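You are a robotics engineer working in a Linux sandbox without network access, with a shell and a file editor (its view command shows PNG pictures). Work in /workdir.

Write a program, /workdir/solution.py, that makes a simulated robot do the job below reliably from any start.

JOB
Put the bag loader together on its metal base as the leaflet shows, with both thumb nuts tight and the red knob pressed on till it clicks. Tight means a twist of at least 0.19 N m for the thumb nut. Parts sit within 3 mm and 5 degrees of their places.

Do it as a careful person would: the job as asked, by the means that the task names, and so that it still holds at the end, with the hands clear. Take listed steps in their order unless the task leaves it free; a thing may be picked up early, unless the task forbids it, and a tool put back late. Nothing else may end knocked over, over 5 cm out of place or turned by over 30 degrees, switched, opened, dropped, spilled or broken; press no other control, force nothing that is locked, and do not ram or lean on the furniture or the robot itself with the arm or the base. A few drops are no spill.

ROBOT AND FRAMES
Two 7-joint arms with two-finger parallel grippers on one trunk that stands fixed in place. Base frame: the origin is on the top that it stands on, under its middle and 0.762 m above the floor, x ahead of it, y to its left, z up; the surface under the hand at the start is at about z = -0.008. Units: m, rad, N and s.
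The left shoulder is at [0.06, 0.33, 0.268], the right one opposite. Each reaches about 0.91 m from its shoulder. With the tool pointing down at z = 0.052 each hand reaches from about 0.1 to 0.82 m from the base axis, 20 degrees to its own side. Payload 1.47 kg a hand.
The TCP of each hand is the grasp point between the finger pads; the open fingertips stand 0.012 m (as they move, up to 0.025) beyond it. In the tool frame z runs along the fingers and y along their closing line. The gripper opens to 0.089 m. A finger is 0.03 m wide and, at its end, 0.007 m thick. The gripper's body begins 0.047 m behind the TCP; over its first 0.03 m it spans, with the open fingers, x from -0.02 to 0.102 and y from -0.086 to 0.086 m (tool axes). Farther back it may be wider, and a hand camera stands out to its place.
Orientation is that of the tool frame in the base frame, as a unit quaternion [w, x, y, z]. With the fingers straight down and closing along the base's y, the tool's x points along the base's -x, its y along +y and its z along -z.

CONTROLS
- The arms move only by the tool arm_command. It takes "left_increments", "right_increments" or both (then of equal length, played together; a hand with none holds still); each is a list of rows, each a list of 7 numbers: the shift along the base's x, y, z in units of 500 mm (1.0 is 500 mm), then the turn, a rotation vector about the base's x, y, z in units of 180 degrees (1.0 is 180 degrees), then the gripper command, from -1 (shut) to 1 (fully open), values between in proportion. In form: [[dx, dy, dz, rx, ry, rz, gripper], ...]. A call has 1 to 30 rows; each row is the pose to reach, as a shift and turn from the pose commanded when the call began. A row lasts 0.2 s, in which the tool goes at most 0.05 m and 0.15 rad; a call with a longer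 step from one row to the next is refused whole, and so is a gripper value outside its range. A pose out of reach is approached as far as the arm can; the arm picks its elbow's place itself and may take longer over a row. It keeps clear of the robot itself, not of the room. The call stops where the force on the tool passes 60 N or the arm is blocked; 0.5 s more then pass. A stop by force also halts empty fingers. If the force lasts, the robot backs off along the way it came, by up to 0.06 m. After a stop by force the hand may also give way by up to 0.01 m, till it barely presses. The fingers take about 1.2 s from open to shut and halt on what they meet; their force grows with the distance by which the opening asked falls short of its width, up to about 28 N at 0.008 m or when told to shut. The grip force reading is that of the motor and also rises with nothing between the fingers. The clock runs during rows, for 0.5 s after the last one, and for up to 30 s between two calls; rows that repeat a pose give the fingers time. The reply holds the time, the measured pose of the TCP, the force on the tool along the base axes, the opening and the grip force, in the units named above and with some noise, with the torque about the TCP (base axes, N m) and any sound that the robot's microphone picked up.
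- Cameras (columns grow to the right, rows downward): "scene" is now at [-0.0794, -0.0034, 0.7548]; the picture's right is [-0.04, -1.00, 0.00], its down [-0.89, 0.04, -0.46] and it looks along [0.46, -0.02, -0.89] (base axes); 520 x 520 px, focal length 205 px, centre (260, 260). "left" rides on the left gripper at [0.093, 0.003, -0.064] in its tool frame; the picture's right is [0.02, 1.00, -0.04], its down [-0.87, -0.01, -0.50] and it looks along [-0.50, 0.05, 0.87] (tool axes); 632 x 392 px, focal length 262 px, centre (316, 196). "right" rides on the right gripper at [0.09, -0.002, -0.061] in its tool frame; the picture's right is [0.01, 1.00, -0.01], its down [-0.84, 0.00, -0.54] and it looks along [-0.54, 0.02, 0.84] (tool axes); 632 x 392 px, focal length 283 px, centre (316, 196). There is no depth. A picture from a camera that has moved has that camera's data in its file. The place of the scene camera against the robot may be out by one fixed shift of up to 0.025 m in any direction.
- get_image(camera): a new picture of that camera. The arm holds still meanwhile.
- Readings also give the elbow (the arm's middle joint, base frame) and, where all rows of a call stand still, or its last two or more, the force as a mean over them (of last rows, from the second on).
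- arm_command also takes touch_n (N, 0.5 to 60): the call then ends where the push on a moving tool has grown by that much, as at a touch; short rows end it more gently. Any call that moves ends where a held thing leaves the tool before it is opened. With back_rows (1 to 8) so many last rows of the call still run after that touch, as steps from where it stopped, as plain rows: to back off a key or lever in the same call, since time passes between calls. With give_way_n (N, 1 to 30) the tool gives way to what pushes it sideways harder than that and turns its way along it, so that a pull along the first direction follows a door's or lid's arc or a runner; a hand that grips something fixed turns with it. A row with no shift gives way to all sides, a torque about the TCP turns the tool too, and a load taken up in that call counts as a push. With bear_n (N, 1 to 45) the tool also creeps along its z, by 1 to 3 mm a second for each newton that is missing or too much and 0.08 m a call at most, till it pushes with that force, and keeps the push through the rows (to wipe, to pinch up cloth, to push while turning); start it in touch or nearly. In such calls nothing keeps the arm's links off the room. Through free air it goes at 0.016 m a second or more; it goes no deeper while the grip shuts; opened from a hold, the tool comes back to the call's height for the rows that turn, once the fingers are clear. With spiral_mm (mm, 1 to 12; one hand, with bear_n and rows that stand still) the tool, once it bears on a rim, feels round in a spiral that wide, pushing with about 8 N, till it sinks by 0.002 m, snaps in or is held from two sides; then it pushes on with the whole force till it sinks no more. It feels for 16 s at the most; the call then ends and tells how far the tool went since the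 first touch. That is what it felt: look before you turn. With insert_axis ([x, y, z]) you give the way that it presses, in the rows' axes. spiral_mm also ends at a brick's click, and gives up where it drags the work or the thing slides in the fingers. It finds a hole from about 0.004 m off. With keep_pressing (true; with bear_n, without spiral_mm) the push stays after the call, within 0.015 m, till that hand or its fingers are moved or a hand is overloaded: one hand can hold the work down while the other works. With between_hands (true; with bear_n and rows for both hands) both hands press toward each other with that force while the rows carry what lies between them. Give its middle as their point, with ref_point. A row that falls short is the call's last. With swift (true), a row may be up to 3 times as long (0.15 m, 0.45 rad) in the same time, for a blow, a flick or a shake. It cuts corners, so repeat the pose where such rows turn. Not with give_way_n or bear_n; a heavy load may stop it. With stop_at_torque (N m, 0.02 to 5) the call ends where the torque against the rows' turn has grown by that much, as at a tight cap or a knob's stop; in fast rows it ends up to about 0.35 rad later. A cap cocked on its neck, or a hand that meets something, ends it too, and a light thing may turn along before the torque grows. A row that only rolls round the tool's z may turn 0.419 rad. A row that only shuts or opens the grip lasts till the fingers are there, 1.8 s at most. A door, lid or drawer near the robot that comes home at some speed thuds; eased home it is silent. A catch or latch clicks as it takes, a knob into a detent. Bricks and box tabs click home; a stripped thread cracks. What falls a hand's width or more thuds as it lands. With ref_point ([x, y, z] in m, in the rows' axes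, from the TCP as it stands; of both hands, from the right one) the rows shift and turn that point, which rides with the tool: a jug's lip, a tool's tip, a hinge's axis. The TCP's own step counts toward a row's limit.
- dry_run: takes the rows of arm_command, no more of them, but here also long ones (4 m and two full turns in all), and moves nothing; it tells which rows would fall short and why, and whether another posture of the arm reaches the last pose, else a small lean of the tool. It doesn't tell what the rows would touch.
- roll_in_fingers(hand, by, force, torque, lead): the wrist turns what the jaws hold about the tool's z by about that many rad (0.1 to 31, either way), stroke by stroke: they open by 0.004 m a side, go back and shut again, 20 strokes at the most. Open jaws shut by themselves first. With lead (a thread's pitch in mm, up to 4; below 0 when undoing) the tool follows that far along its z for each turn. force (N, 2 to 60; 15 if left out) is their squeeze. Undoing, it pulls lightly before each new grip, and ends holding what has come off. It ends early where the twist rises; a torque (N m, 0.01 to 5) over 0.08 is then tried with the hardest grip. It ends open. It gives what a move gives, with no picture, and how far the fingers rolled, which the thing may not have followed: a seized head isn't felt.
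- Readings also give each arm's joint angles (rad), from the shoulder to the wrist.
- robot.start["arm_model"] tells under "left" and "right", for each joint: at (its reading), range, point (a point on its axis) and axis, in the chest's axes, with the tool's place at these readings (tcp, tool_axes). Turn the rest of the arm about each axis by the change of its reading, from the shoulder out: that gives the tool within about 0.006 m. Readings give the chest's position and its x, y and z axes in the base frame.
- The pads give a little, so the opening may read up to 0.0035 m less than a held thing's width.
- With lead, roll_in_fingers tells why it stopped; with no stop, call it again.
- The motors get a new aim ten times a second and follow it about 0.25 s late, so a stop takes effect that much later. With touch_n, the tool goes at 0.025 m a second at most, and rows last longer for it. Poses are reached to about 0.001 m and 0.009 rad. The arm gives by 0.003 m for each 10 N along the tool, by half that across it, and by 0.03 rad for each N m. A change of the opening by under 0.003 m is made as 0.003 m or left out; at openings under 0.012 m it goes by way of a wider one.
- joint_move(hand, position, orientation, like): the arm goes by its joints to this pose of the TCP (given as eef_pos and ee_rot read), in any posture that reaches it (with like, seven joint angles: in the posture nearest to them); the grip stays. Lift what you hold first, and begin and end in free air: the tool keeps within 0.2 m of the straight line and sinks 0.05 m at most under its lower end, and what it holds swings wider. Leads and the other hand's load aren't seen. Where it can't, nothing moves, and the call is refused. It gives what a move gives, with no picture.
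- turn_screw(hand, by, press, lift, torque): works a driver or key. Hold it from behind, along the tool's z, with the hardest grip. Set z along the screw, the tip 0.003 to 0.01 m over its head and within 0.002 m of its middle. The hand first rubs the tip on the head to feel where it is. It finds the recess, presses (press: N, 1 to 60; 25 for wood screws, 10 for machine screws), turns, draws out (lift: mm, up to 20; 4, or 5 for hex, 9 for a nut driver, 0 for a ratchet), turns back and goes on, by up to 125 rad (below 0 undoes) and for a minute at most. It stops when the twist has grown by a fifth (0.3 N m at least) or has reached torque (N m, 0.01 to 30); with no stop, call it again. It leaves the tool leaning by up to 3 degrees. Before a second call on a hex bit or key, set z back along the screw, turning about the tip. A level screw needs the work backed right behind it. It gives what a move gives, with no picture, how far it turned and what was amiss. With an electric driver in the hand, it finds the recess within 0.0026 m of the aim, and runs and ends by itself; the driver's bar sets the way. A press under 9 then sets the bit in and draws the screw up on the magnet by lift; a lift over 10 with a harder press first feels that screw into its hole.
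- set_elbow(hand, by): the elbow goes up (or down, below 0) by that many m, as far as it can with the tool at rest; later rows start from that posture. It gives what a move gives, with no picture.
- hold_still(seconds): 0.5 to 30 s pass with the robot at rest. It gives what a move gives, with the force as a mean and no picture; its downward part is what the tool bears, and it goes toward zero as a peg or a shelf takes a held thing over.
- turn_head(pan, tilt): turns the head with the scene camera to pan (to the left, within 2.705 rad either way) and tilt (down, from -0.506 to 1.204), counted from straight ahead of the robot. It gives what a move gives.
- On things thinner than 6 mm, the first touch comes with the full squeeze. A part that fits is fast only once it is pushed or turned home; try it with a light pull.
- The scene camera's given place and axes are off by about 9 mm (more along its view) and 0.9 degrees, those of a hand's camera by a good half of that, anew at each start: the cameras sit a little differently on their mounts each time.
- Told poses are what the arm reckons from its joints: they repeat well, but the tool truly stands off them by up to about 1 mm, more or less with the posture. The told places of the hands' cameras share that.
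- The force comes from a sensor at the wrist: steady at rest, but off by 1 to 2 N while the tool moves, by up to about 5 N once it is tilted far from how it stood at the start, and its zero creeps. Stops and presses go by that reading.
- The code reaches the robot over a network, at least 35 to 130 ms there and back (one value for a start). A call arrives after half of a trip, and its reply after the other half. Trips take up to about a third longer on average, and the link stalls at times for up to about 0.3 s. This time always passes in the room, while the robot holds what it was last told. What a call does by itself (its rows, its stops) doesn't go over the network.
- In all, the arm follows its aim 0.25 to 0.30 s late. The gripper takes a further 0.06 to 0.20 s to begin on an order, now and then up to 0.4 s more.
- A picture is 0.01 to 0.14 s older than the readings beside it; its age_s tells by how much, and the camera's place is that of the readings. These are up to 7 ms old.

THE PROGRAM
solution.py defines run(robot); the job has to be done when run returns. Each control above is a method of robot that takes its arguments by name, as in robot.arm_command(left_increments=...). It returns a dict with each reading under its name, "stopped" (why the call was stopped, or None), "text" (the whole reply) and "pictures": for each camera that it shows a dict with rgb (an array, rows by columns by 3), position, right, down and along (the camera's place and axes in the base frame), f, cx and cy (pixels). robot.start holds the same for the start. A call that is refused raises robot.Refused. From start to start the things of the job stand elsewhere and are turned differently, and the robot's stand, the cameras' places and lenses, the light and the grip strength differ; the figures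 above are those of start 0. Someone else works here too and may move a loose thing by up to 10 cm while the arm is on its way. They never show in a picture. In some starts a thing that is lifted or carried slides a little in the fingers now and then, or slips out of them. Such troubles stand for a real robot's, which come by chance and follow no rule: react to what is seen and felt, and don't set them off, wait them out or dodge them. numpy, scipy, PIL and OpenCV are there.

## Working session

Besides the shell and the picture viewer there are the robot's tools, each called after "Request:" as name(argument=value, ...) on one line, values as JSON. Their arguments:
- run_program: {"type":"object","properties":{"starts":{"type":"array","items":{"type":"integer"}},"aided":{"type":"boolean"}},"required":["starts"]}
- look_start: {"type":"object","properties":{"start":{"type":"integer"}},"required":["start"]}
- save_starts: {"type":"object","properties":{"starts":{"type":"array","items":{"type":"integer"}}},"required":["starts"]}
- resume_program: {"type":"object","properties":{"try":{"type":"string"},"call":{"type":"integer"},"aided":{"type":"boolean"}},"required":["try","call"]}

Start 0 reads:
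time: 0.0
left_eef_pos: [0.3841, 0.072, 0.3198]
left_ee_rot: [0.0, 0.0, 1.0, 0.0]
left_wrist_force: [0.0, 0.0, 0.0]
left_torque: [0.0, 0.0, 0.0]
left_gripper_width: 0.0889
left_grasp_force: 0.2
left_joint angles: [0.757, -0.222, -0.075, 2.011, -0.016, 1.353, -2.456]
left_elbow: [0.0531, 0.342, 0.5651]
right_eef_pos: [0.4617, -0.2483, 0.2671]
right_ee_rot: [0.0, 0.0, 1.0, 0.0]
right_wrist_force: [0.0, 0.0, 0.0]
right_torque: [0.0, 0.0, 0.0]
right_gripper_width: 0.0889
right_grasp_force: 0.1
right_joint angles: [1.592, -0.663, -1.11, 2.124, -0.595, 1.388, -2.435]
right_elbow: [0.1111, -0.491, 0.5129]
chest position: [-0.0001, 0.0001, 0.268]
chest axes: [[1.0, 0.0002, 0.0], [-0.0002, 1.0, 0.0], [0.0, 0.0, 1.0]]
head pan, tilt: [-0.042, 1.096]
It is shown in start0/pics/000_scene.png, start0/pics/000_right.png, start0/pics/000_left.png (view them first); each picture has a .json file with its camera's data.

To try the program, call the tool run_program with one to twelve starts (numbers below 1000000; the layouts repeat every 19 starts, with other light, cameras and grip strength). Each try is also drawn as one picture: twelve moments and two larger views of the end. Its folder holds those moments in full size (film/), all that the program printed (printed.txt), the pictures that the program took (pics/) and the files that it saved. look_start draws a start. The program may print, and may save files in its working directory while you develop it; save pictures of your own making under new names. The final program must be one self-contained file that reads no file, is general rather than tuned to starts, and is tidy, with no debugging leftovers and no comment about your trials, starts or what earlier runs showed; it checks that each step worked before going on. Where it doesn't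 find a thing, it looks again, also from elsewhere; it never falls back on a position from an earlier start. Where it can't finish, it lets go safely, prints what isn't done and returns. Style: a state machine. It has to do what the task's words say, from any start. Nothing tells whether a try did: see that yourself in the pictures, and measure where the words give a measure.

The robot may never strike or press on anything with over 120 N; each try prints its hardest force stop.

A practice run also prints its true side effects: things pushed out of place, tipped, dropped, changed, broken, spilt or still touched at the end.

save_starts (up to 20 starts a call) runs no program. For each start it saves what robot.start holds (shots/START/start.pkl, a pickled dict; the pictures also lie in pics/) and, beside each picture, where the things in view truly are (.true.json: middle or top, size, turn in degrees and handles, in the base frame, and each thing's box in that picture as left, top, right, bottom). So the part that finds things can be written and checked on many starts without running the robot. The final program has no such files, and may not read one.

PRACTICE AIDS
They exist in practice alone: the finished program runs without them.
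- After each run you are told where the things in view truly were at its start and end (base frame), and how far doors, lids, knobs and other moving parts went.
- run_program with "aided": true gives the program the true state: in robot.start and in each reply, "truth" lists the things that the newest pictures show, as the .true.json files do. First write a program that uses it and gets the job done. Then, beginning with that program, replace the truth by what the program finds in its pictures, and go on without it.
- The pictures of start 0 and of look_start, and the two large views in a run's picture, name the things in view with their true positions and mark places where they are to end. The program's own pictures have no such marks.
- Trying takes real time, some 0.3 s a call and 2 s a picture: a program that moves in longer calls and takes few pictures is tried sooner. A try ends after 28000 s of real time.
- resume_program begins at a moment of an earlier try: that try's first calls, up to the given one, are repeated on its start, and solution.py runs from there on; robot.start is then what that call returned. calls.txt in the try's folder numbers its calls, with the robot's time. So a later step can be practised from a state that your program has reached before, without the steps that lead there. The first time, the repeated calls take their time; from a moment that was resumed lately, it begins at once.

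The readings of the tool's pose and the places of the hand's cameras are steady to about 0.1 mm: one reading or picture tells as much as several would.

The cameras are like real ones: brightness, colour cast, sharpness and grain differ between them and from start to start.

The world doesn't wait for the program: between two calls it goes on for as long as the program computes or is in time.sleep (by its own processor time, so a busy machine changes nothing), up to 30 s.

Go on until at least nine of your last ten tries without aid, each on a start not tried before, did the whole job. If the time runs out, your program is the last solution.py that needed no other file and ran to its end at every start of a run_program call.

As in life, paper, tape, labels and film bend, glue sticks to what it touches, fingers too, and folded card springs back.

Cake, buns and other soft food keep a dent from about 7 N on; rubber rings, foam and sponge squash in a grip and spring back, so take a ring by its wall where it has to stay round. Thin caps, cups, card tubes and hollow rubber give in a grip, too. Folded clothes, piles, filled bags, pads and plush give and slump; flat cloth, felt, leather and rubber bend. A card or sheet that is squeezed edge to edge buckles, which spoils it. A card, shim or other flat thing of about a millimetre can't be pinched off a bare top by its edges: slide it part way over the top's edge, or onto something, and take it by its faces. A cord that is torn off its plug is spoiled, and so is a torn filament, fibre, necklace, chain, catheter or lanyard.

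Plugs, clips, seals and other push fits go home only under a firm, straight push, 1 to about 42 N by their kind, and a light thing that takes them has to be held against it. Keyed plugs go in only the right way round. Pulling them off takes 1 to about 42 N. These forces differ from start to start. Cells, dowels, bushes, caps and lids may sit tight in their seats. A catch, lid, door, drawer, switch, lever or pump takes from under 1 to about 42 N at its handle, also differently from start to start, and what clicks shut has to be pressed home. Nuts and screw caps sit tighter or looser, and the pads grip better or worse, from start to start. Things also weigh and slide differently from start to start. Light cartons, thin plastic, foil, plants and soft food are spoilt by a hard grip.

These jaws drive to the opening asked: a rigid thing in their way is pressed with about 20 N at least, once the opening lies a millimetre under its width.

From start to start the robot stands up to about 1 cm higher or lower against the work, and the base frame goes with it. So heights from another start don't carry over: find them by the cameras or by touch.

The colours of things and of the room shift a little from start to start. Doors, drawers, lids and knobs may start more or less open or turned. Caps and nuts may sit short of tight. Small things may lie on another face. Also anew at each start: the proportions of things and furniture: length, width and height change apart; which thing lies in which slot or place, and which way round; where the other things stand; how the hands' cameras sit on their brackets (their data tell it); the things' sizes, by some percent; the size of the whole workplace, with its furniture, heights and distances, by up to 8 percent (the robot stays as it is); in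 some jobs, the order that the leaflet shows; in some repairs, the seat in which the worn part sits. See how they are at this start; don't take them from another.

```bash
cd /workdir && ls -laR . | head -50 && cat start0/pics/*.json; nproc; free -g; python3 -V
```

```text
.:
total 16
drwxr-xr-x  4 agent agent 4096 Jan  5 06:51 .
drwxr-xr-x 22 root  root  4096 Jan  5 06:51 ..
drwxr-xr-x  2 agent agent 4096 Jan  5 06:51 pics
drwxr-xr-x  3 agent agent 4096 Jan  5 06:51 start0

./pics:
total 8
drwxr-xr-x 2 agent agent 4096 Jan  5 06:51 .
drwxr-xr-x 4 agent agent 4096 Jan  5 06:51 ..

./start0:
total 12
drwxr-xr-x 3 agent agent 4096 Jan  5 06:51 .
drwxr-xr-x 4 agent agent 4096 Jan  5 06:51 ..
drwxr-xr-x 2 agent agent 4096 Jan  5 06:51 pics

./start0/pics:
total 1092
drwxr-xr-x 2 agent agent   4096 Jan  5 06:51 .
drwxr-xr-x 3 agent agent   4096 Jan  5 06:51 ..
-rw-r--r-- 1 agent agent    199 Jan  1  1970 000_left.json
-rw-r--r-- 1 agent agent 347505 Jan  1  1970 000_left.png
-rw-r--r-- 1 agent agent    196 Jan  1  1970 000_right.json
-rw-r--r-- 1 agent agent 366180 Jan  1  1970 000_right.png
-rw-r--r-- 1 agent agent    200 Jan  1  1970 000_scene.json
-rw-r--r-- 1 agent agent 378861 Jan  1  1970 000_scene.png
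{"position": [0.2927, 0.0757, 0.3836], "right": [-0.0179, 0.9988, 0.0449], "down": [0.8674, -0.0069, 0.4977], "along": [0.4974, 0.0479, -0.8662], "f": 261.5, "cx": 316.0, "cy": 196.0, "age_s": 0.042}{"position": [0.3717, -0.2516, 0.3285], "right": [-0.0137, 0.9998, 0.0121], "down": [0.841, 0.0049, 0.541], "along": [0.5408, 0.0176, -0.841], "f": 283.3, "cx": 316.0, "cy": 196.0, "age_s": 0.044}{"position": [-0.0794, -0.0034, 0.7548], "right": [-0.0419, -0.9991, 0.0], "down": [-0.8885, 0.0372, -0.4574], "along": [0.457, -0.0192, -0.8893], "f": 205.4, "cx": 260.0, "cy": 260.0, "age_s": 0.033}2
               total        used        free      shared  buff/cache   available
Mem:               3           0           3           0           0           3
Swap:              0           0           0
Python 3.13.15
```

View /workdir/start0/pics/000_scene.png

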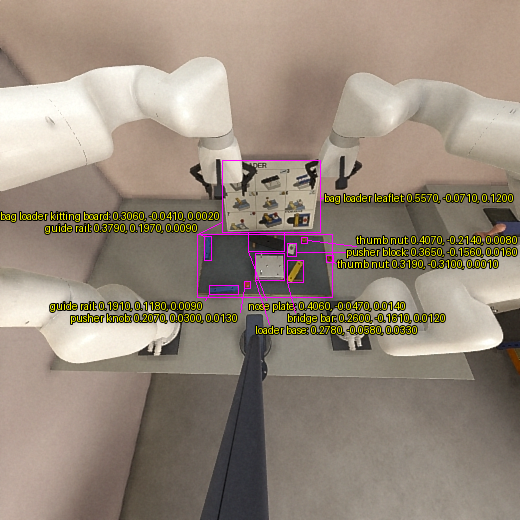

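View /workdir/start0/pics/000_right.png

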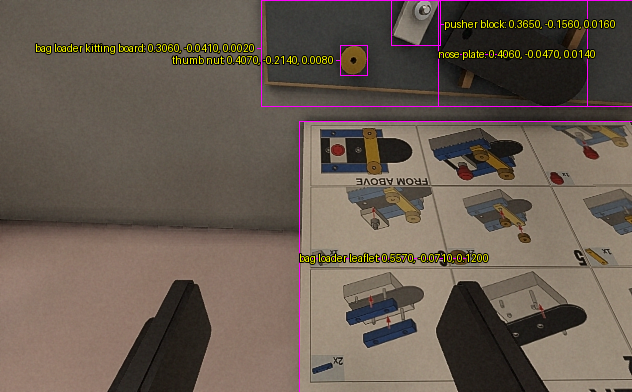

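View /workdir/start0/pics/000_left.png

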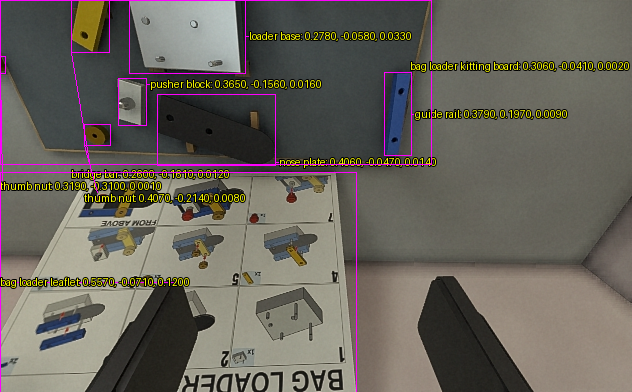

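Request:
save_starts(starts=[0,1,2,3,4,5,6,7,8,9,10,11,12,13,14,15,16,17,18])

```text
shots/0: start.pkl, pics/000_scene.true.json, pics/000_right.true.json, pics/000_left.true.json
shots/1: start.pkl, pics/000_scene.true.json, pics/000_right.true.json, pics/000_left.true.json
shots/2: start.pkl, pics/000_scene.true.json, pics/000_right.true.json, pics/000_left.true.json
shots/3: start.pkl, pics/000_scene.true.json, pics/000_right.true.json, pics/000_left.true.json
shots/4: start.pkl, pics/000_scene.true.json, pics/000_right.true.json, pics/000_left.true.json
shots/5: start.pkl, pics/000_scene.true.json, pics/000_right.true.json, pics/000_left.true.json
shots/6: start.pkl, pics/000_scene.true.json, pics/000_right.true.json, pics/000_left.true.json
shots/7: start.pkl, pics/000_scene.true.json, pics/000_right.true.json, pics/000_left.true.json
shots/8: start.pkl, pics/000_scene.true.json, pics/000_right.true.json, pics/000_left.true.json
shots/9: start.pkl, pics/000_scene.true.json, pics/000_right.true.json, pics/000_left.true.json
shots/10: start.pkl, pics/000_scene.true.json, pics/000_right.true.json, pics/000_left.true.json
shots/11: start.pkl, pics/000_scene.true.json, pics/000_right.true.json, pics/000_left.true.json
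shots/12: start.pkl, pics/000_scene.true.json, pics/000_right.true.json, pics/000_left.true.json
shots/13: start.pkl, pics/000_scene.true.json, pics/000_right.true.json, pics/000_left.true.json
shots/14: start.pkl, pics/000_scene.true.json, pics/000_right.true.json, pics/000_left.true.json
shots/15: start.pkl, pics/000_scene.true.json, pics/000_right.true.json, pics/000_left.true.json
shots/16: start.pkl, pics/000_scene.true.json, pics/000_right.true.json, pics/000_left.true.json
shots/17: start.pkl, pics/000_scene.true.json, pics/000_right.true.json, pics/000_left.true.json
shots/18: start.pkl, pics/000_scene.true.json, pics/000_right.true.json, pics/000_left.true.json
```

Request:
look_start(start=1)

```text
time: 0.0
left_eef_pos: [0.3979, 0.2367, 0.3372]
left_ee_rot: [0.0, 0.0, 1.0, -0.001]
left_wrist_force: [0.0, 0.0, 0.0]
left_torque: [0.0, 0.0, 0.0]
left_gripper_width: 0.0887
left_grasp_force: 0.0
left_joint angles: [1.211, -0.613, -0.684, 2.129, -0.37, 1.515, -2.498]
left_elbow: [0.0439, 0.4681, 0.531]
right_eef_pos: [0.3657, -0.1402, 0.3559]
right_ee_rot: [0.0, 0.0, 1.0, 0.0]
right_wrist_force: [0.0, 0.0, 0.0]
right_torque: [0.0, 0.0, 0.0]
right_gripper_width: 0.0887
right_grasp_force: 0.0
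right_joint angles: [1.014, -0.429, -0.354, 2.059, -0.145, 1.487, -2.44]
right_elbow: [0.035, -0.4049, 0.5549]
chest position: [-0.0001, 0.0, 0.268]
chest axes: [[1.0, 0.0, 0.0], [0.0, 1.0, 0.0], [0.0, 0.0, 1.0]]
head pan, tilt: [-0.105, 1.059]
pictures: runs/002_start1/pics/000_scene.png, runs/002_start1/pics/000_right.png, runs/002_start1/pics/000_left.png
```

```bash
cd /workdir && cat shots/0/pics/000_scene.true.json; echo; python3 -c "
import pickle
d=pickle.load(open('shots/0/start.pkl','rb'))
for k,v in d.items():
    if k=='pictures':
        for c,p in v.items(): print(c,{a:(b.shape if a=='rgb' else b) for a,b in p.items()})
    else: print(k,repr(v))
"; pip list 2>/dev/null
```

```text
{"time_s": 0.0, "things": [{"name": "nose plate", "centre": [0.406, -0.047, 0.014], "size": [0.157, 0.052, 0.004], "yaw": -111.0, "tilt": 0, "foot_top_z": [0.012, 0.016], "box": [248, 232, 284, 251]}, {"name": "guide rail", "centre": [0.191, 0.118, 0.009], "size": [0.107, 0.017, 0.017], "yaw": -85.0, "tilt": 0, "foot_top_z": [0.0, 0.017], "box": [209, 285, 238, 294]}, {"name": "guide rail", "centre": [0.379, 0.197, 0.009], "size": [0.107, 0.017, 0.017], "yaw": 1.0, "tilt": 0, "foot_top_z": [0.0, 0.017], "box": [204, 236, 211, 260]}, {"name": "bridge bar", "centre": [0.26, -0.161, 0.012], "size": [0.022, 0.096, 0.008], "yaw": 57.0, "tilt": 0, "foot_top_z": [0.008, 0.016], "box": [287, 260, 303, 282]}, {"name": "pusher block", "centre": [0.365, -0.156, 0.016], "size": [0.028, 0.052, 0.031], "yaw": 72.0, "tilt": 0, "foot_top_z": [0.0, 0.032], "box": [287, 243, 296, 256]}, {"name": "thumb nut", "centre": [0.319, -0.31, 0.001], "size": [0.026, 0.026, 0.015], "yaw": -113.0, "tilt": 16, "foot_top_z": [-0.011, 0.013], "box": [326, 255, 333, 262]}, {"name": "thumb nut", "centre": [0.407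, -0.214, 0.008], "size": [0.026, 0.026, 0.015], "yaw": -85.0, "tilt": 0, "foot_top_z": [0.0, 0.016], "box": [301, 237, 307, 243]}, {"name": "pusher knob", "centre": [0.207, 0.03, 0.013], "size": [0.024, 0.024, 0.025], "yaw": 85.0, "tilt": 0, "foot_top_z": [0.0, 0.025], "box": [244, 281, 250, 288]}, {"name": "bag loader leaflet", "centre": [0.557, -0.071, 0.12], "size": [0.382, 0.169, 0.257], "yaw": -89.0, "tilt": 0, "foot_top_z": [-0.008, 0.249], "box": [222, 160, 320, 232]}, {"name": "loader base", "centre": [0.278, -0.058, 0.033], "size": [0.111, 0.093, 0.064], "yaw": -92.0, "tilt": 0, "foot_top_z": [0.0, 0.065], "box": [255, 253, 284, 280]}, {"name": "bag loader kitting board", "centre": [0.306, -0.041, 0.002], "size": [0.518, 0.278, 0.02], "yaw": -92.0, "tilt": 0, "foot_top_z": [-0.008, 0.012], "box": [197, 234, 332, 297]}]}
stopped None
text 'time: 0.0\nleft_eef_pos: [0.3841, 0.072, 0.3198]\nleft_ee_rot: [0.0, 0.0, 1.0, 0.0]\nleft_wrist_force: [0.0, 0.0, 0.0]\nleft_torque: [0.0, 0.0, 0.0]\nleft_gripper_width: 0.0889\nleft_grasp_force: 0.2\nleft_joint angles: [0.757, -0.222, -0.075, 2.011, -0.016, 1.353, -2.456]\nleft_elbow: [0.0531, 0.342, 0.5651]\nright_eef_pos: [0.4617, -0.2483, 0.2671]\nright_ee_rot: [0.0, 0.0, 1.0, 0.0]\nright_wrist_force: [0.0, 0.0, 0.0]\nright_torque: [0.0, 0.0, 0.0]\nright_gripper_width: 0.0889\nright_grasp_force: 0.1\nright_joint angles: [1.592, -0.663, -1.11, 2.124, -0.595, 1.388, -2.435]\nright_elbow: [0.1111, -0.491, 0.5129]\nchest position: [-0.0001, 0.0001, 0.268]\nchest axes: [[1.0, 0.0002, 0.0], [-0.0002, 1.0, 0.0], [0.0, 0.0, 1.0]]\nhead pan, tilt: [-0.042, 1.096]'
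time 0.0
left_eef_pos [0.3841, 0.072, 0.3198]
left_ee_rot [0.0, 0.0, 1.0, 0.0]
left_wrist_force [0.0, 0.0, 0.0]
left_torque [0.0, 0.0, 0.0]
left_gripper_width 0.0889
left_grasp_force 0.2
left_joint angles [0.757, -0.222, -0.075, 2.011, -0.016, 1.353, -2.456]
left_elbow [0.0531, 0.342, 0.5651]
right_eef_pos [0.4617, -0.2483, 0.2671]
right_ee_rot [0.0, 0.0, 1.0, 0.0]
right_wrist_force [0.0, 0.0, 0.0]
right_torque [0.0, 0.0, 0.0]
right_gripper_width 0.0889
right_grasp_force 0.1
right_joint angles [1.592, -0.663, -1.11, 2.124, -0.595, 1.388, -2.435]
right_elbow [0.1111, -0.491, 0.5129]
chest position [-0.0001, 0.0001, 0.268]
chest axes [[1.0, 0.0002, 0.0], [-0.0002, 1.0, 0.0], [0.0, 0.0, 1.0]]
head pan, tilt [-0.042, 1.096]
scene {'position': array([-0.0794, -0.0034,  0.7548]), 'right': array([-0.0419, -0.9991,  0.    ]), 'down': array([-0.8885,  0.0372, -0.4574]), 'along': array([ 0.457 , -0.0192, -0.8893]), 'f': 205.4, 'cx': 260.0, 'cy': 260.0, 'age_s': 0.033, 'rgb': (520, 520, 3)}
right {'position': array([ 0.3717, -0.2516,  0.3285]), 'right': array([-0.0137,  0.9998,  0.0121]), 'down': array([0.841 , 0.0049, 0.541 ]), 'along': array([ 0.5408,  0.0176, -0.841 ]), 'f': 283.3, 'cx': 316.0, 'cy': 196.0, 'age_s': 0.044, 'rgb': (392, 632, 3)}
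left {'position': array([0.2927, 0.0757, 0.3836]), 'right': array([-0.0179,  0.9988,  0.0449]), 'down': array([ 0.8674, -0.0069,  0.4977]), 'along': array([ 0.4974,  0.0479, -0.8662]), 'f': 261.5, 'cx': 316.0, 'cy': 196.0, 'age_s': 0.042, 'rgb': (392, 632, 3)}
arm_model {'left': {'at': [0.7573, -0.22113, -0.07557, 2.01027, -0.01658, 1.35211, -2.45515], 'range': [[-3.05433, 3.05433], [-2.02458, 2.05949], [-3.05433, 3.05433], [-0.05236, 3.15905], [-3.05433, 3.05433], [-1.65806, 3.10669], [-3.05433, 3.05433]], 'point': [[0.06, 0.33, 0.0], [0.06, 0.33, 0.0], [0.0133, 0.3742, 0.2859], [0.0531, 0.3419, 0.2974], [0.3254, 0.1202, 0.2987], [0.3254, 0.1202, 0.2987], [0.3841, 0.0719, 0.2016]], 'axis': [[0.0, 0.0, -1.0], [0.687, 0.7266, 0.0], [0.1594, -0.1507, -0.9757], [0.6315, 0.7752, -0.0166], [-0.7545, 0.6193, 0.2171], [0.6344, 0.773, -0.0004], [0.0004, 0.0002, 1.0]], 'slides': [False, False, False, False, False, False, False], 'tcp': [0.384, 0.0719, 0.0519], 'tool_axes': [[-1.0, 0.0008, 0.0004], [0.0008, 1.0, -0.0002], [-0.0004, -0.0002, -1.0]]}, 'right': {'at': [1.59261, -0.6627, -1.11055, 2.12441, -0.59481, 1.38754, -2.43508], 'range': [[-3.05433, 3.05433], [-2.02458, 2.05949], [-3.05433, 3.05433], [-0.05236, 3.15905], [-3.05433, 3.05433], [-1.65806, 3.10669], [-3.05433, 3.05433]], 'point': [[0.06, -0.33, 0.0], [0.06, -0.33, 0.0], [0.0639, -0.5102, 0.231], [0.1105, -0.4908, 0.2454], [0.4039, -0.2979, 0.2461], [0.4039, -0.2979, 0.2461], [0.4618, -0.2485, 0.1491]], 'axis': [[0.0, 0.0, 1.0], [-0.9998, -0.0217, 0.0], [0.0134, -0.6151, 0.7884], [-0.4594, 0.6965, 0.5512], [0.7484, 0.6378, -0.1821], [-0.6485, 0.7612, 0.0004], [-0.0001, 0.0004, -1.0]], 'slides': [False, False, False, False, False, False, False], 'tcp': [0.4618, -0.2485, -0.0007], 'tool_axes': [[-1.0, 0.0008, 0.0001],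 [0.0008, 1.0, 0.0004], [-0.0001, 0.0004, -1.0]]}}
```

View /workdir/runs/002_start1/pics/000_scene.png

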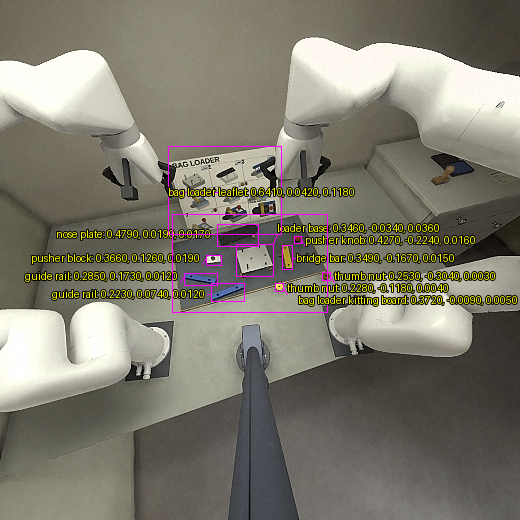

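View /workdir/runs/002_start1/pics/000_right.png

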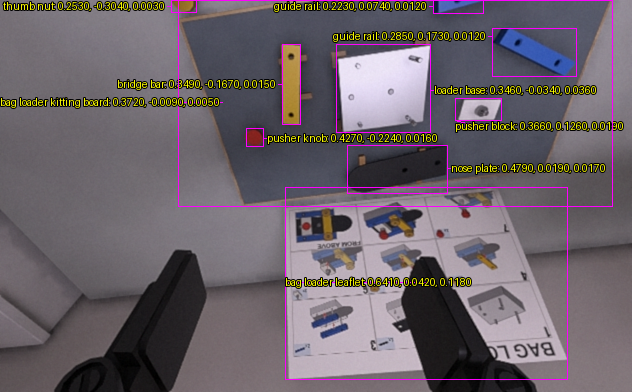

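```bash
cd /workdir && python3 -c "
import json,collections
T=collections.defaultdict(list)
for s in range(19):
    seen={}
    for c in ['scene','left','right']:
        d=json.load(open(f'shots/{s}/pics/000_{c}.true.json'))
        for t in d['things']:
            seen[(t['name'],tuple(t['centre']))]=t
    for k,t in seen.items(): T[t['name']].append((s,t))
for n,l in T.items():
    print(n)
    for s,t in l: print('  ',s,t['centre'],t['size'],t['yaw'],t['tilt'],t['foot_top_z'],{k:v for k,v in t.items() if k not in ('name','centre','size','yaw','tilt','foot_top_z','box')} or '')
"; python3 -c "import cv2,scipy,numpy;print(cv2.__version__,scipy.__version__,numpy.__version__)"; python3 -c "import matplotlib" ; python3 -c "import torch"; which gcc g++
```

```text
nose plate
   0 [0.406, -0.047, 0.014] [0.157, 0.052, 0.004] -111.0 0 [0.012, 0.016] 
   1 [0.479, 0.019, 0.017] [0.174, 0.057, 0.004] 108.0 0 [0.015, 0.019] 
   2 [0.461, 0.078, 0.023] [0.175, 0.058, 0.004] -116.0 0 [0.021, 0.025] 
   3 [0.398, 0.074, 0.019] [0.171, 0.056, 0.004] -107.0 0 [0.017, 0.021] 
   4 [0.464, -0.097, 0.016] [0.171, 0.056, 0.004] -63.0 0 [0.014, 0.018] 
   5 [0.378, -0.074, 0.012] [0.157, 0.052, 0.003] 85.0 0 [0.01, 0.014] 
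   6 [0.305, -0.008, 0.018] [0.152, 0.05, 0.003] -110.0 0 [0.016, 0.019] 
   7 [0.368, 0.012, 0.021] [0.156, 0.051, 0.004] 72.0 0 [0.019, 0.023] 
   8 [0.346, 0.023, 0.022] [0.162, 0.053, 0.004] -89.0 0 [0.02, 0.024] 
   9 [0.458, -0.003, 0.019] [0.17, 0.056, 0.004] 98.0 0 [0.017, 0.021] 
   10 [0.462, 0.113, 0.016] [0.162, 0.053, 0.004] -85.0 0 [0.014, 0.018] 
   11 [0.408, 0.027, 0.014] [0.167, 0.055, 0.004] 72.0 0 [0.012, 0.016] 
   12 [0.432, 0.054, 0.015] [0.152, 0.05, 0.003] -72.0 0 [0.014, 0.017] 
   13 [0.368, -0.014, 0.011] [0.155, 0.051, 0.003] 88.0 0 [0.009, 0.013] 
   14 [0.409, -0.066, 0.013] [0.16, 0.053, 0.004] -104.0 0 [0.011, 0.015] 
   15 [0.339, -0.003, 0.019] [0.159, 0.052, 0.004] -78.0 0 [0.017, 0.021] 
   16 [0.423, -0.049, 0.012] [0.161, 0.053, 0.004] 96.0 0 [0.01, 0.014] 
   17 [0.371, -0.034, 0.022] [0.158, 0.052, 0.004] 103.0 0 [0.02, 0.024] 
   18 [0.402, -0.022, 0.016] [0.159, 0.053, 0.004] 103.0 0 [0.014, 0.018] 
guide rail
   0 [0.191, 0.118, 0.009] [0.107, 0.017, 0.017] -85.0 0 [0.0, 0.017] 
   0 [0.379, 0.197, 0.009] [0.107, 0.017, 0.017] 1.0 0 [0.0, 0.017] 
   1 [0.285, 0.173, 0.012] [0.118, 0.018, 0.017] -107.0 0 [0.004, 0.021] 
   1 [0.223, 0.074, 0.012] [0.118, 0.018, 0.017] -73.0 0 [0.004, 0.021] 
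   2 [0.554, 0.29, 0.018] [0.119, 0.019, 0.019] 156.0 0 [0.008, 0.027] 
   2 [0.263, 0.224, 0.018] [0.119, 0.019, 0.019] -136.0 0 [0.008, 0.027] 
   3 [0.171, 0.064, 0.013] [0.117, 0.018, 0.019] 109.0 0 [0.004, 0.023] 
   3 [0.222, 0.186, 0.013] [0.117, 0.018, 0.019] 67.0 0 [0.004, 0.023] 
   4 [0.265, 0.086, 0.011] [0.117, 0.018, 0.017] -73.0 0 [0.002, 0.019] 
   4 [0.366, 0.08, 0.011] [0.117, 0.018, 0.017] -123.0 0 [0.002, 0.019] 
   5 [0.251, 0.138, 0.008] [0.107, 0.017, 0.016] -178.0 0 [0.0, 0.015] 
   5 [0.306, 0.064, 0.008] [0.107, 0.017, 0.016] -21.0 0 [0.0, 0.015] 
   6 [0.108, 0.087, 0.013] [0.104, 0.016, 0.016] 93.0 0 [0.005, 0.021] 
   6 [0.228, 0.172, 0.013] [0.104, 0.016, 0.016] 154.0 0 [0.005, 0.021] 
   7 [0.128, -0.058, 0.015] [0.107, 0.017, 0.017] -170.0 8 [-0.001, 0.03] 
   7 [0.181, 0.159, 0.016] [0.107, 0.017, 0.017] 148.0 0 [0.008, 0.024] 
   8 [0.156, 0.242, 0.017] [0.11, 0.017, 0.018] -112.0 0 [0.008, 0.026] 
   8 [0.106, -0.065, 0.017] [0.11, 0.017, 0.018] -93.0 0 [0.008, 0.026] 
   9 [0.347, 0.271, 0.014] [0.116, 0.018, 0.019] 33.0 0 [0.004, 0.023] 
   9 [0.218, 0.142, 0.014] [0.116, 0.018, 0.019] 97.0 0 [0.004, 0.023] 
   10 [0.244, 0.108, 0.01] [0.111, 0.017, 0.019] 105.0 0 [0.001, 0.02] 
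   10 [0.253, 0.355, 0.01] [0.111, 0.017, 0.019] -100.0 0 [0.001, 0.02] 
   11 [0.398, 0.308, 0.009] [0.114, 0.018, 0.017] -160.0 0 [0.001, 0.018] 
   11 [0.202, 0.268, 0.008] [0.114, 0.018, 0.017] 168.0 7 [-0.008, 0.023] 
   12 [0.24, 0.183, 0.011] [0.104, 0.016, 0.015] -77.0 0 [0.004, 0.019] 
   12 [0.354, 0.292, 0.011] [0.104, 0.016, 0.015] 145.0 0 [0.004, 0.019] 
   13 [0.338, 0.215, 0.007] [0.106, 0.016, 0.015] 175.0 0 [0.0, 0.014] 
   13 [0.217, 0.149, 0.007] [0.106, 0.016, 0.015] 69.0 0 [0.0, 0.014] 
   14 [0.189, 0.034, 0.009] [0.109, 0.017, 0.016] -99.0 0 [0.001, 0.017] 
   14 [0.356, 0.152, 0.009] [0.109, 0.017, 0.016] -9.0 0 [0.001, 0.017] 
   15 [0.21, 0.249, 0.014] [0.109, 0.017, 0.018] 157.0 0 [0.005, 0.023] 
   15 [0.178, 0.078, 0.014] [0.109, 0.017, 0.018] 6.0 0 [0.005, 0.023] 
   16 [0.251, 0.18, 0.008] [0.11, 0.017, 0.016] 114.0 0 [0.0, 0.016] 
   16 [0.182, 0.076, 0.006] [0.11, 0.017, 0.016] -44.0 7 [-0.008, 0.02] 
   17 [0.133, 0.121, 0.017] [0.108, 0.017, 0.019] -139.0 0 [0.008, 0.027] 
   17 [0.227, 0.187, 0.017] [0.108, 0.017, 0.019] -6.0 0 [0.008, 0.027] 
   18 [0.22, 0.075, 0.011] [0.109, 0.017, 0.016] -143.0 0 [0.003, 0.019] 
   18 [0.316, 0.191, 0.011] [0.109, 0.017, 0.016] 47.0 0 [0.003, 0.019] 
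bridge bar
   0 [0.26, -0.161, 0.012] [0.022, 0.096, 0.008] 57.0 0 [0.008, 0.016] 
   1 [0.349, -0.167, 0.015] [0.025, 0.106, 0.008] 91.0 0 [0.011, 0.019] 
   2 [0.234, 0.031, 0.021] [0.025, 0.107, 0.009] -106.0 0 [0.017, 0.025] 
   3 [0.229, -0.075, 0.017] [0.024, 0.105, 0.008] -92.0 0 [0.012, 0.021] 
   4 [0.298, -0.218, 0.014] [0.024, 0.105, 0.008] -107.0 0 [0.01, 0.018] 
   5 [0.224, -0.201, 0.01] [0.022, 0.096, 0.007] 106.0 0 [0.007, 0.014] 
   6 [0.138, -0.093, 0.016] [0.021, 0.093, 0.007] -97.0 0 [0.012, 0.019] 
   7 [0.219, -0.119, 0.019] [0.022, 0.096, 0.008] -63.0 0 [0.015, 0.023] 
   8 [0.196, -0.11, 0.02] [0.023, 0.099, 0.008] -56.0 0 [0.016, 0.024] 
   9 [0.293, -0.148, 0.017] [0.024, 0.104, 0.009] -90.0 0 [0.013, 0.021] 
   10 [0.313, -0.04, 0.014] [0.023, 0.099, 0.009] 116.0 0 [0.009, 0.018] 
   11 [0.22, -0.066, 0.012] [0.024, 0.102, 0.008] 89.0 0 [0.008, 0.016] 
   12 [0.261, -0.046, 0.014] [0.021, 0.093, 0.007] -102.0 0 [0.01, 0.017] 
   13 [0.195, -0.106, 0.009] [0.022, 0.095, 0.007] -133.0 0 [0.006, 0.013] 
   14 [0.267, -0.193, 0.011] [0.023, 0.098, 0.007] 96.0 0 [0.008, 0.015] 
   15 [0.182, -0.113, 0.017] [0.022, 0.097, 0.008] 83.0 0 [0.013, 0.021] 
   16 [0.238, -0.169, 0.01] [0.023, 0.099, 0.007] 108.0 0 [0.007, 0.014] 
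   17 [0.243, -0.191, 0.02] [0.022, 0.097, 0.008] 67.0 0 [0.016, 0.024] 
   18 [0.284, -0.205, 0.014] [0.023, 0.098, 0.007] 120.0 0 [0.01, 0.018] 
pusher block
   0 [0.365, -0.156, 0.016] [0.028, 0.052, 0.031] 72.0 0 [0.0, 0.032] 
   1 [0.366, 0.126, 0.019] [0.031, 0.057, 0.031] -176.0 0 [0.004, 0.035] 
   2 [0.366, -0.075, 0.026] [0.031, 0.058, 0.035] -35.0 0 [0.008, 0.043] 
   3 [0.371, -0.071, 0.021] [0.03, 0.056, 0.034] -141.0 0 [0.004, 0.039] 
   4 [0.383, -0.252, 0.018] [0.03, 0.056, 0.032] 172.0 0 [0.002, 0.034] 
   5 [0.379, -0.202, 0.014] [0.028, 0.052, 0.029] 35.0 0 [0.0, 0.028] 
   6 [0.288, -0.155, 0.02] [0.027, 0.05, 0.029] -170.0 0 [0.005, 0.034] 
   7 [0.342, -0.175, 0.023] [0.028, 0.051, 0.031] -152.0 0 [0.008, 0.039] 
   8 [0.357, -0.166, 0.024] [0.029, 0.053, 0.033] -1.0 0 [0.008, 0.041] 
   9 [0.426, -0.139, 0.022] [0.03, 0.056, 0.035] 147.0 0 [0.004, 0.039] 
   10 [0.512, -0.044, 0.018] [0.029, 0.053, 0.035] 14.0 0 [0.001, 0.036] 
   11 [0.391, 0.218, 0.016] [0.03, 0.055, 0.031] 117.0 0 [0.001, 0.032] 
   12 [0.323, -0.119, 0.017] [0.027, 0.05, 0.028] -4.0 0 [0.004, 0.031] 
   13 [0.352, -0.132, 0.013] [0.027, 0.051, 0.027] -68.0 0 [0.0, 0.027] 
   14 [0.317, 0.057, 0.015] [0.028, 0.053, 0.029] 92.0 0 [0.001, 0.03] 
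   15 [0.285, -0.138, 0.022] [0.028, 0.052, 0.033] -58.0 0 [0.005, 0.038] 
   16 [0.405, 0.119, 0.014] [0.028, 0.053, 0.029] -16.0 0 [0.0, 0.029] 
   17 [0.323, -0.168, 0.025] [0.028, 0.052, 0.034] 45.0 0 [0.008, 0.042] 
   18 [0.433, -0.15, 0.018] [0.028, 0.053, 0.03] 19.0 0 [0.003, 0.033] 
thumb nut
   0 [0.319, -0.31, 0.001] [0.026, 0.026, 0.015] -113.0 16 [-0.011, 0.013] 
   0 [0.407, -0.214, 0.008] [0.026, 0.026, 0.015] -85.0 0 [0.0, 0.016] 
   1 [0.253, -0.304, 0.003] [0.029, 0.029, 0.015] -121.0 0 [-0.005, 0.01] 
   1 [0.228, -0.118, 0.004] [0.029, 0.029, 0.015] 153.0 15 [-0.008, 0.017] 
   2 [0.224, -0.053, 0.017] [0.029, 0.029, 0.017] -133.0 0 [0.008, 0.025] 
   3 [0.145, -0.102, 0.012] [0.028, 0.028, 0.017] -80.0 0 [0.004, 0.021] 
   3 [0.306, -0.222, 0.003] [0.028, 0.028, 0.017] -115.0 0 [-0.005, 0.011] 
   4 [0.473, -0.296, 0.01] [0.028, 0.028, 0.015] -20.0 0 [0.002, 0.018] 
   4 [0.366, -0.004, 0.01] [0.028, 0.028, 0.015] -171.0 0 [0.002, 0.018] 
   5 [0.313, -0.251, 0.007] [0.026, 0.026, 0.014] 124.0 0 [0.0, 0.014] 
   5 [0.213, -0.336, 0.0] [0.026, 0.026, 0.014] 133.0 13 [-0.01, 0.011] 
   6 [0.246, 0.115, 0.012] [0.025, 0.025, 0.014] 49.0 0 [0.005, 0.019] 
   6 [0.213, -0.188, 0.012] [0.025, 0.025, 0.014] 136.0 0 [0.005, 0.019] 
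   7 [0.402, -0.17, 0.015] [0.026, 0.026, 0.015] -123.0 0 [0.008, 0.023] 
   7 [0.204, -0.264, 0.008] [0.026, 0.026, 0.015] 16.0 16 [-0.003, 0.02] 
   8 [0.117, 0.094, 0.016] [0.027, 0.027, 0.016] 123.0 0 [0.008, 0.024] 
   8 [0.26, -0.175, 0.016] [0.027, 0.027, 0.016] -163.0 0 [0.008, 0.024] 
   9 [0.463, -0.215, 0.013] [0.028, 0.028, 0.017] -44.0 0 [0.004, 0.021] 
   9 [0.337, -0.233, 0.013] [0.028, 0.028, 0.017] 49.0 0 [0.004, 0.021] 
   10 [0.432, -0.187, 0.0] [0.027, 0.027, 0.017] 179.0 0 [-0.009, 0.008] 
   10 [0.239, -0.209, 0.0] [0.027, 0.027, 0.017] 46.0 0 [-0.009, 0.008] 
   11 [0.079, -0.202, 0.0] [0.028, 0.028, 0.015] 152.0 0 [-0.008, 0.007] 
   11 [0.286, 0.16, 0.008] [0.028, 0.028, 0.015] -74.0 0 [0.001, 0.016] 
   12 [0.427, -0.177, 0.01] [0.025, 0.025, 0.013] -49.0 0 [0.004, 0.017] 
   12 [0.196, -0.183, 0.003] [0.025, 0.025, 0.013] -68.0 0 [-0.004, 0.009] 
   13 [0.33, -0.247, 0.006] [0.026, 0.026, 0.013] -64.0 0 [0.0, 0.013] 
   13 [0.252, 0.106, 0.006] [0.026, 0.026, 0.013] -144.0 0 [0.0, 0.013] 
   14 [0.268, -0.344, 0.0] [0.026, 0.026, 0.014] -118.0 0 [-0.007, 0.007] 
   14 [0.38, -0.2, 0.008] [0.026, 0.026, 0.014] -136.0 0 [0.001, 0.015] 
   15 [0.354, -0.208, 0.013] [0.026, 0.026, 0.016] -133.0 0 [0.005, 0.021] 
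   15 [0.356, -0.109, 0.013] [0.026, 0.026, 0.016] -28.0 0 [0.005, 0.021] 
   16 [0.336, -0.196, 0.007] [0.027, 0.027, 0.014] 40.0 0 [0.0, 0.014] 
   16 [0.166, -0.104, 0.007] [0.027, 0.027, 0.014] -106.0 0 [0.0, 0.014] 
   17 [0.171, -0.347, 0.007] [0.026, 0.026, 0.017] 152.0 0 [-0.002, 0.015] 
   17 [0.268, 0.034, 0.016] [0.026, 0.026, 0.017] -138.0 0 [0.008, 0.024] 
   18 [0.195, -0.217, 0.004] [0.026, 0.026, 0.014] 158.0 15 [-0.008, 0.015] 
   18 [0.403, -0.211, 0.01] [0.026, 0.026, 0.014] -121.0 0 [0.003, 0.018] 
pusher knob
   0 [0.207, 0.03, 0.013] [0.024, 0.024, 0.025] 85.0 0 [0.0, 0.025] 
   1 [0.427, -0.224, 0.016] [0.027, 0.027, 0.025] 173.0 0 [0.004, 0.028] 
   2 [0.281, -0.07, 0.022] [0.027, 0.027, 0.028] 2.0 0 [0.008, 0.036] 
   3 [0.34, -0.133, 0.018] [0.026, 0.026, 0.027] -82.0 0 [0.004, 0.031] 
   4 [0.217, -0.343, 0.015] [0.026, 0.026, 0.025] -8.0 0 [0.002, 0.027] 
   5 [0.345, -0.319, 0.011] [0.024, 0.024, 0.022] 1.0 0 [0.0, 0.022] 
   6 [0.18, -0.22, 0.017] [0.023, 0.023, 0.023] 165.0 0 [0.005, 0.028] 
   7 [0.277, -0.167, 0.02] [0.024, 0.024, 0.024] -62.0 0 [0.008, 0.032] 
   8 [0.303, -0.082, 0.021] [0.025, 0.025, 0.026] 124.0 0 [0.008, 0.034] 
   9 [0.488, -0.273, 0.018] [0.026, 0.026, 0.028] 141.0 0 [0.004, 0.032] 
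   10 [0.394, -0.047, 0.015] [0.025, 0.025, 0.028] 33.0 0 [0.001, 0.029] 
   11 [0.305, -0.159, 0.013] [0.026, 0.026, 0.025] 61.0 0 [0.001, 0.025] 
   12 [0.398, -0.136, 0.014] [0.023, 0.023, 0.022] 127.0 0 [0.004, 0.025] 
   13 [0.259, -0.153, 0.01] [0.024, 0.024, 0.021] 99.0 0 [0.0, 0.021] 
   14 [0.26, -0.236, 0.012] [0.024, 0.024, 0.023] -178.0 0 [0.001, 0.024] 
   15 [0.116, -0.033, 0.018] [0.024, 0.024, 0.026] -99.0 0 [0.005, 0.031] 
   16 [0.16, -0.162, 0.011] [0.025, 0.025, 0.023] -160.0 0 [0.0, 0.023] 
   17 [0.362, -0.244, 0.021] [0.024, 0.024, 0.027] -31.0 0 [0.008, 0.035] 
   18 [0.176, 0.005, 0.015] [0.024, 0.024, 0.023] 22.0 0 [0.003, 0.027] 
bag loader leaflet
   0 [0.557, -0.071, 0.12] [0.382, 0.169, 0.257] -89.0 0 [-0.008, 0.249] 
   1 [0.641, 0.042, 0.118] [0.414, 0.196, 0.245] -81.0 0 [-0.005, 0.24] 
   2 [0.597, -0.033, 0.141] [0.415, 0.194, 0.285] -122.0 0 [-0.002, 0.283] 
   3 [0.568, 0.119, 0.126] [0.432, 0.193, 0.263] -92.0 0 [-0.005, 0.258] 
   4 [0.639, -0.146, 0.124] [0.412, 0.196, 0.261] -98.0 0 [-0.006, 0.255] 
   5 [0.532, -0.089, 0.102] [0.367, 0.171, 0.219] -94.0 0 [-0.008, 0.211] 
   6 [0.455, -0.033, 0.112] [0.368, 0.179, 0.229] -103.0 0 [-0.002, 0.226] 
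   7 [0.526, -0.02, 0.124] [0.371, 0.165, 0.25] -87.0 0 [-0.001, 0.249] 
   8 [0.506, 0.049, 0.127] [0.383, 0.181, 0.255] -93.0 0 [-0.001, 0.254] 
   9 [0.64, 0.017, 0.135] [0.433, 0.199, 0.282] -92.0 0 [-0.006, 0.276] 
   10 [0.641, 0.11, 0.135] [0.411, 0.191, 0.288] -84.0 0 [-0.009, 0.279] 
   11 [0.587, 0.025, 0.117] [0.422, 0.197, 0.25] -102.0 0 [-0.008, 0.242] 
   12 [0.589, 0.047, 0.108] [0.359, 0.176, 0.225] -99.0 0 [-0.004, 0.221] 
   13 [0.504, -0.104, 0.098] [0.38, 0.167, 0.212] -103.0 0 [-0.008, 0.205] 
   14 [0.574, -0.057, 0.104] [0.377, 0.173, 0.222] -91.0 0 [-0.007, 0.215] 
   15 [0.496, -0.017, 0.126] [0.387, 0.175, 0.259] -93.0 0 [-0.004, 0.255] 
   16 [0.573, -0.087, 0.106] [0.388, 0.181, 0.228] -101.0 0 [-0.008, 0.22] 
   17 [0.52, -0.015, 0.137] [0.394, 0.185, 0.277] -84.0 0 [-0.002, 0.275] 
   18 [0.551, 0.028, 0.112] [0.378, 0.169, 0.235] -77.0 0 [-0.005, 0.23] 
loader base
   0 [0.278, -0.058, 0.033] [0.111, 0.093, 0.064] -92.0 0 [0.0, 0.065] 
   1 [0.346, -0.034, 0.036] [0.123, 0.102, 0.065] -79.0 0 [0.004, 0.068] 
   2 [0.334, 0.129, 0.044] [0.123, 0.103, 0.073] -123.0 0 [0.008, 0.081] 
   3 [0.266, 0.06, 0.04] [0.121, 0.101, 0.071] -93.0 0 [0.004, 0.075] 
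   4 [0.331, -0.104, 0.035] [0.121, 0.101, 0.065] -96.0 0 [0.002, 0.067] 
   5 [0.257, -0.088, 0.029] [0.111, 0.092, 0.059] -94.0 0 [0.0, 0.059] 
   6 [0.187, 0.003, 0.035] [0.107, 0.089, 0.059] -103.0 0 [0.005, 0.064] 
   7 [0.245, -0.014, 0.039] [0.11, 0.092, 0.064] -87.0 0 [0.008, 0.071] 
   9 [0.324, -0.028, 0.04] [0.12, 0.1, 0.073] -90.0 0 [0.004, 0.077] 
   10 [0.331, 0.076, 0.037] [0.114, 0.095, 0.073] -85.0 0 [0.001, 0.073] 
   11 [0.279, 0.041, 0.033] [0.118, 0.099, 0.065] -105.0 0 [0.001, 0.065] 
   12 [0.308, 0.052, 0.032] [0.107, 0.089, 0.057] -99.0 0 [0.004, 0.06] 
   13 [0.24, -0.006, 0.028] [0.11, 0.091, 0.056] -102.0 0 [0.0, 0.056] 
   14 [0.284, -0.083, 0.031] [0.113, 0.094, 0.06] -91.0 0 [0.001, 0.06] 
   15 [0.215, -0.02, 0.039] [0.112, 0.094, 0.068] -93.0 0 [0.005, 0.074] 
   16 [0.291, -0.05, 0.03] [0.114, 0.095, 0.061] -101.0 0 [0.0, 0.06] 
   17 [0.244, -0.072, 0.043] [0.112, 0.093, 0.071] -83.0 0 [0.008, 0.078] 
   18 [0.287, -0.075, 0.034] [0.113, 0.094, 0.061] -77.0 0 [0.003, 0.065] 
bag loader kitting board
   0 [0.306, -0.041, 0.002] [0.518, 0.278, 0.02] -92.0 0 [-0.008, 0.012] 
   1 [0.372, -0.009, 0.005] [0.572, 0.306, 0.02] -79.0 0 [-0.005, 0.015] 
   2 [0.371, 0.129, 0.01] [0.576, 0.308, 0.022] -123.0 0 [-0.002, 0.021] 
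   3 [0.297, 0.079, 0.006] [0.563, 0.302, 0.022] -93.0 0 [-0.005, 0.017] 
   4 [0.363, -0.087, 0.004] [0.563, 0.302, 0.02] -96.0 0 [-0.006, 0.014] 
   5 [0.286, -0.072, 0.001] [0.517, 0.277, 0.018] -94.0 0 [-0.008, 0.01] 
   6 [0.217, 0.014, 0.007] [0.5, 0.268, 0.018] -103.0 0 [-0.002, 0.016] 
   7 [0.271, 0.006, 0.009] [0.515, 0.276, 0.02] -87.0 0 [-0.001, 0.019] 
   9 [0.354, -0.008, 0.006] [0.561, 0.301, 0.023] -90.0 0 [-0.006, 0.017] 
   10 [0.358, 0.098, 0.002] [0.534, 0.286, 0.022] -85.0 0 [-0.009, 0.014] 
   11 [0.312, 0.053, 0.002] [0.552, 0.296, 0.02] -105.0 0 [-0.008, 0.012] 
   12 [0.337, 0.066, 0.005] [0.5, 0.268, 0.018] -99.0 0 [-0.004, 0.014] 
   13 [0.27, 0.006, 0.001] [0.511, 0.274, 0.017] -102.0 0 [-0.008, 0.009] 
   14 [0.312, -0.065, 0.002] [0.526, 0.282, 0.018] -91.0 0 [-0.007, 0.011] 
   15 [0.244, -0.003, 0.007] [0.525, 0.281, 0.021] -93.0 0 [-0.004, 0.017] 
   16 [0.323, -0.037, 0.001] [0.531, 0.285, 0.019] -101.0 0 [-0.008, 0.01] 
   17 [0.269, -0.05, 0.009] [0.521, 0.279, 0.022] -83.0 0 [-0.002, 0.02] 
   18 [0.31, -0.05, 0.005] [0.525, 0.281, 0.019] -77.0 0 [-0.005, 0.014] 
4.12.0 1.16.1 2.3.5Traceback (most recent call last):
  File "<string>", line 1, in <module>
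    import matplotlib
ModuleNotFoundError: No module named 'matplotlib'
Traceback (most recent call last):
  File "<string>", line 1, in <module>
    import torch
ModuleNotFoundError: No module named 'torch'
which: no gcc in (/usr/local/sbin:/usr/local/bin:/usr/sbin:/usr/bin:/sbin:/bin)
which: no g++ in (/usr/local/sbin:/usr/local/bin:/usr/sbin:/usr/bin:/sbin:/bin)
```

```bash
cd /workdir && mkdir -p dev view && cat > dev/mont.py <<'E'
import pickle,cv2,numpy as np
ims=[]
for s in range(19):
    d=pickle.load(open(f'shots/{s}/start.pkl','rb'))
    im=d['pictures']['scene']['rgb'][140:340,150:370]
    im=cv2.resize(im,None,fx=2.2,fy=2.2,interpolation=cv2.INTER_CUBIC)
    cv2.putText(im,str(s),(5,20),0,0.7,(255,255,0),2)
    ims.append(im)
ims.append(ims[0]*0)
for k,(a,b) in enumerate([(0,12),(12,20)]):
    l=ims[a:b]
    M=np.vstack([np.hstack(l[i:i+4]) for i in range(0,len(l),4)])
    cv2.imwrite(f'view/m{k}.png',M[...,::-1])
E
python3 dev/mont.py
```

```text
(no output)
```

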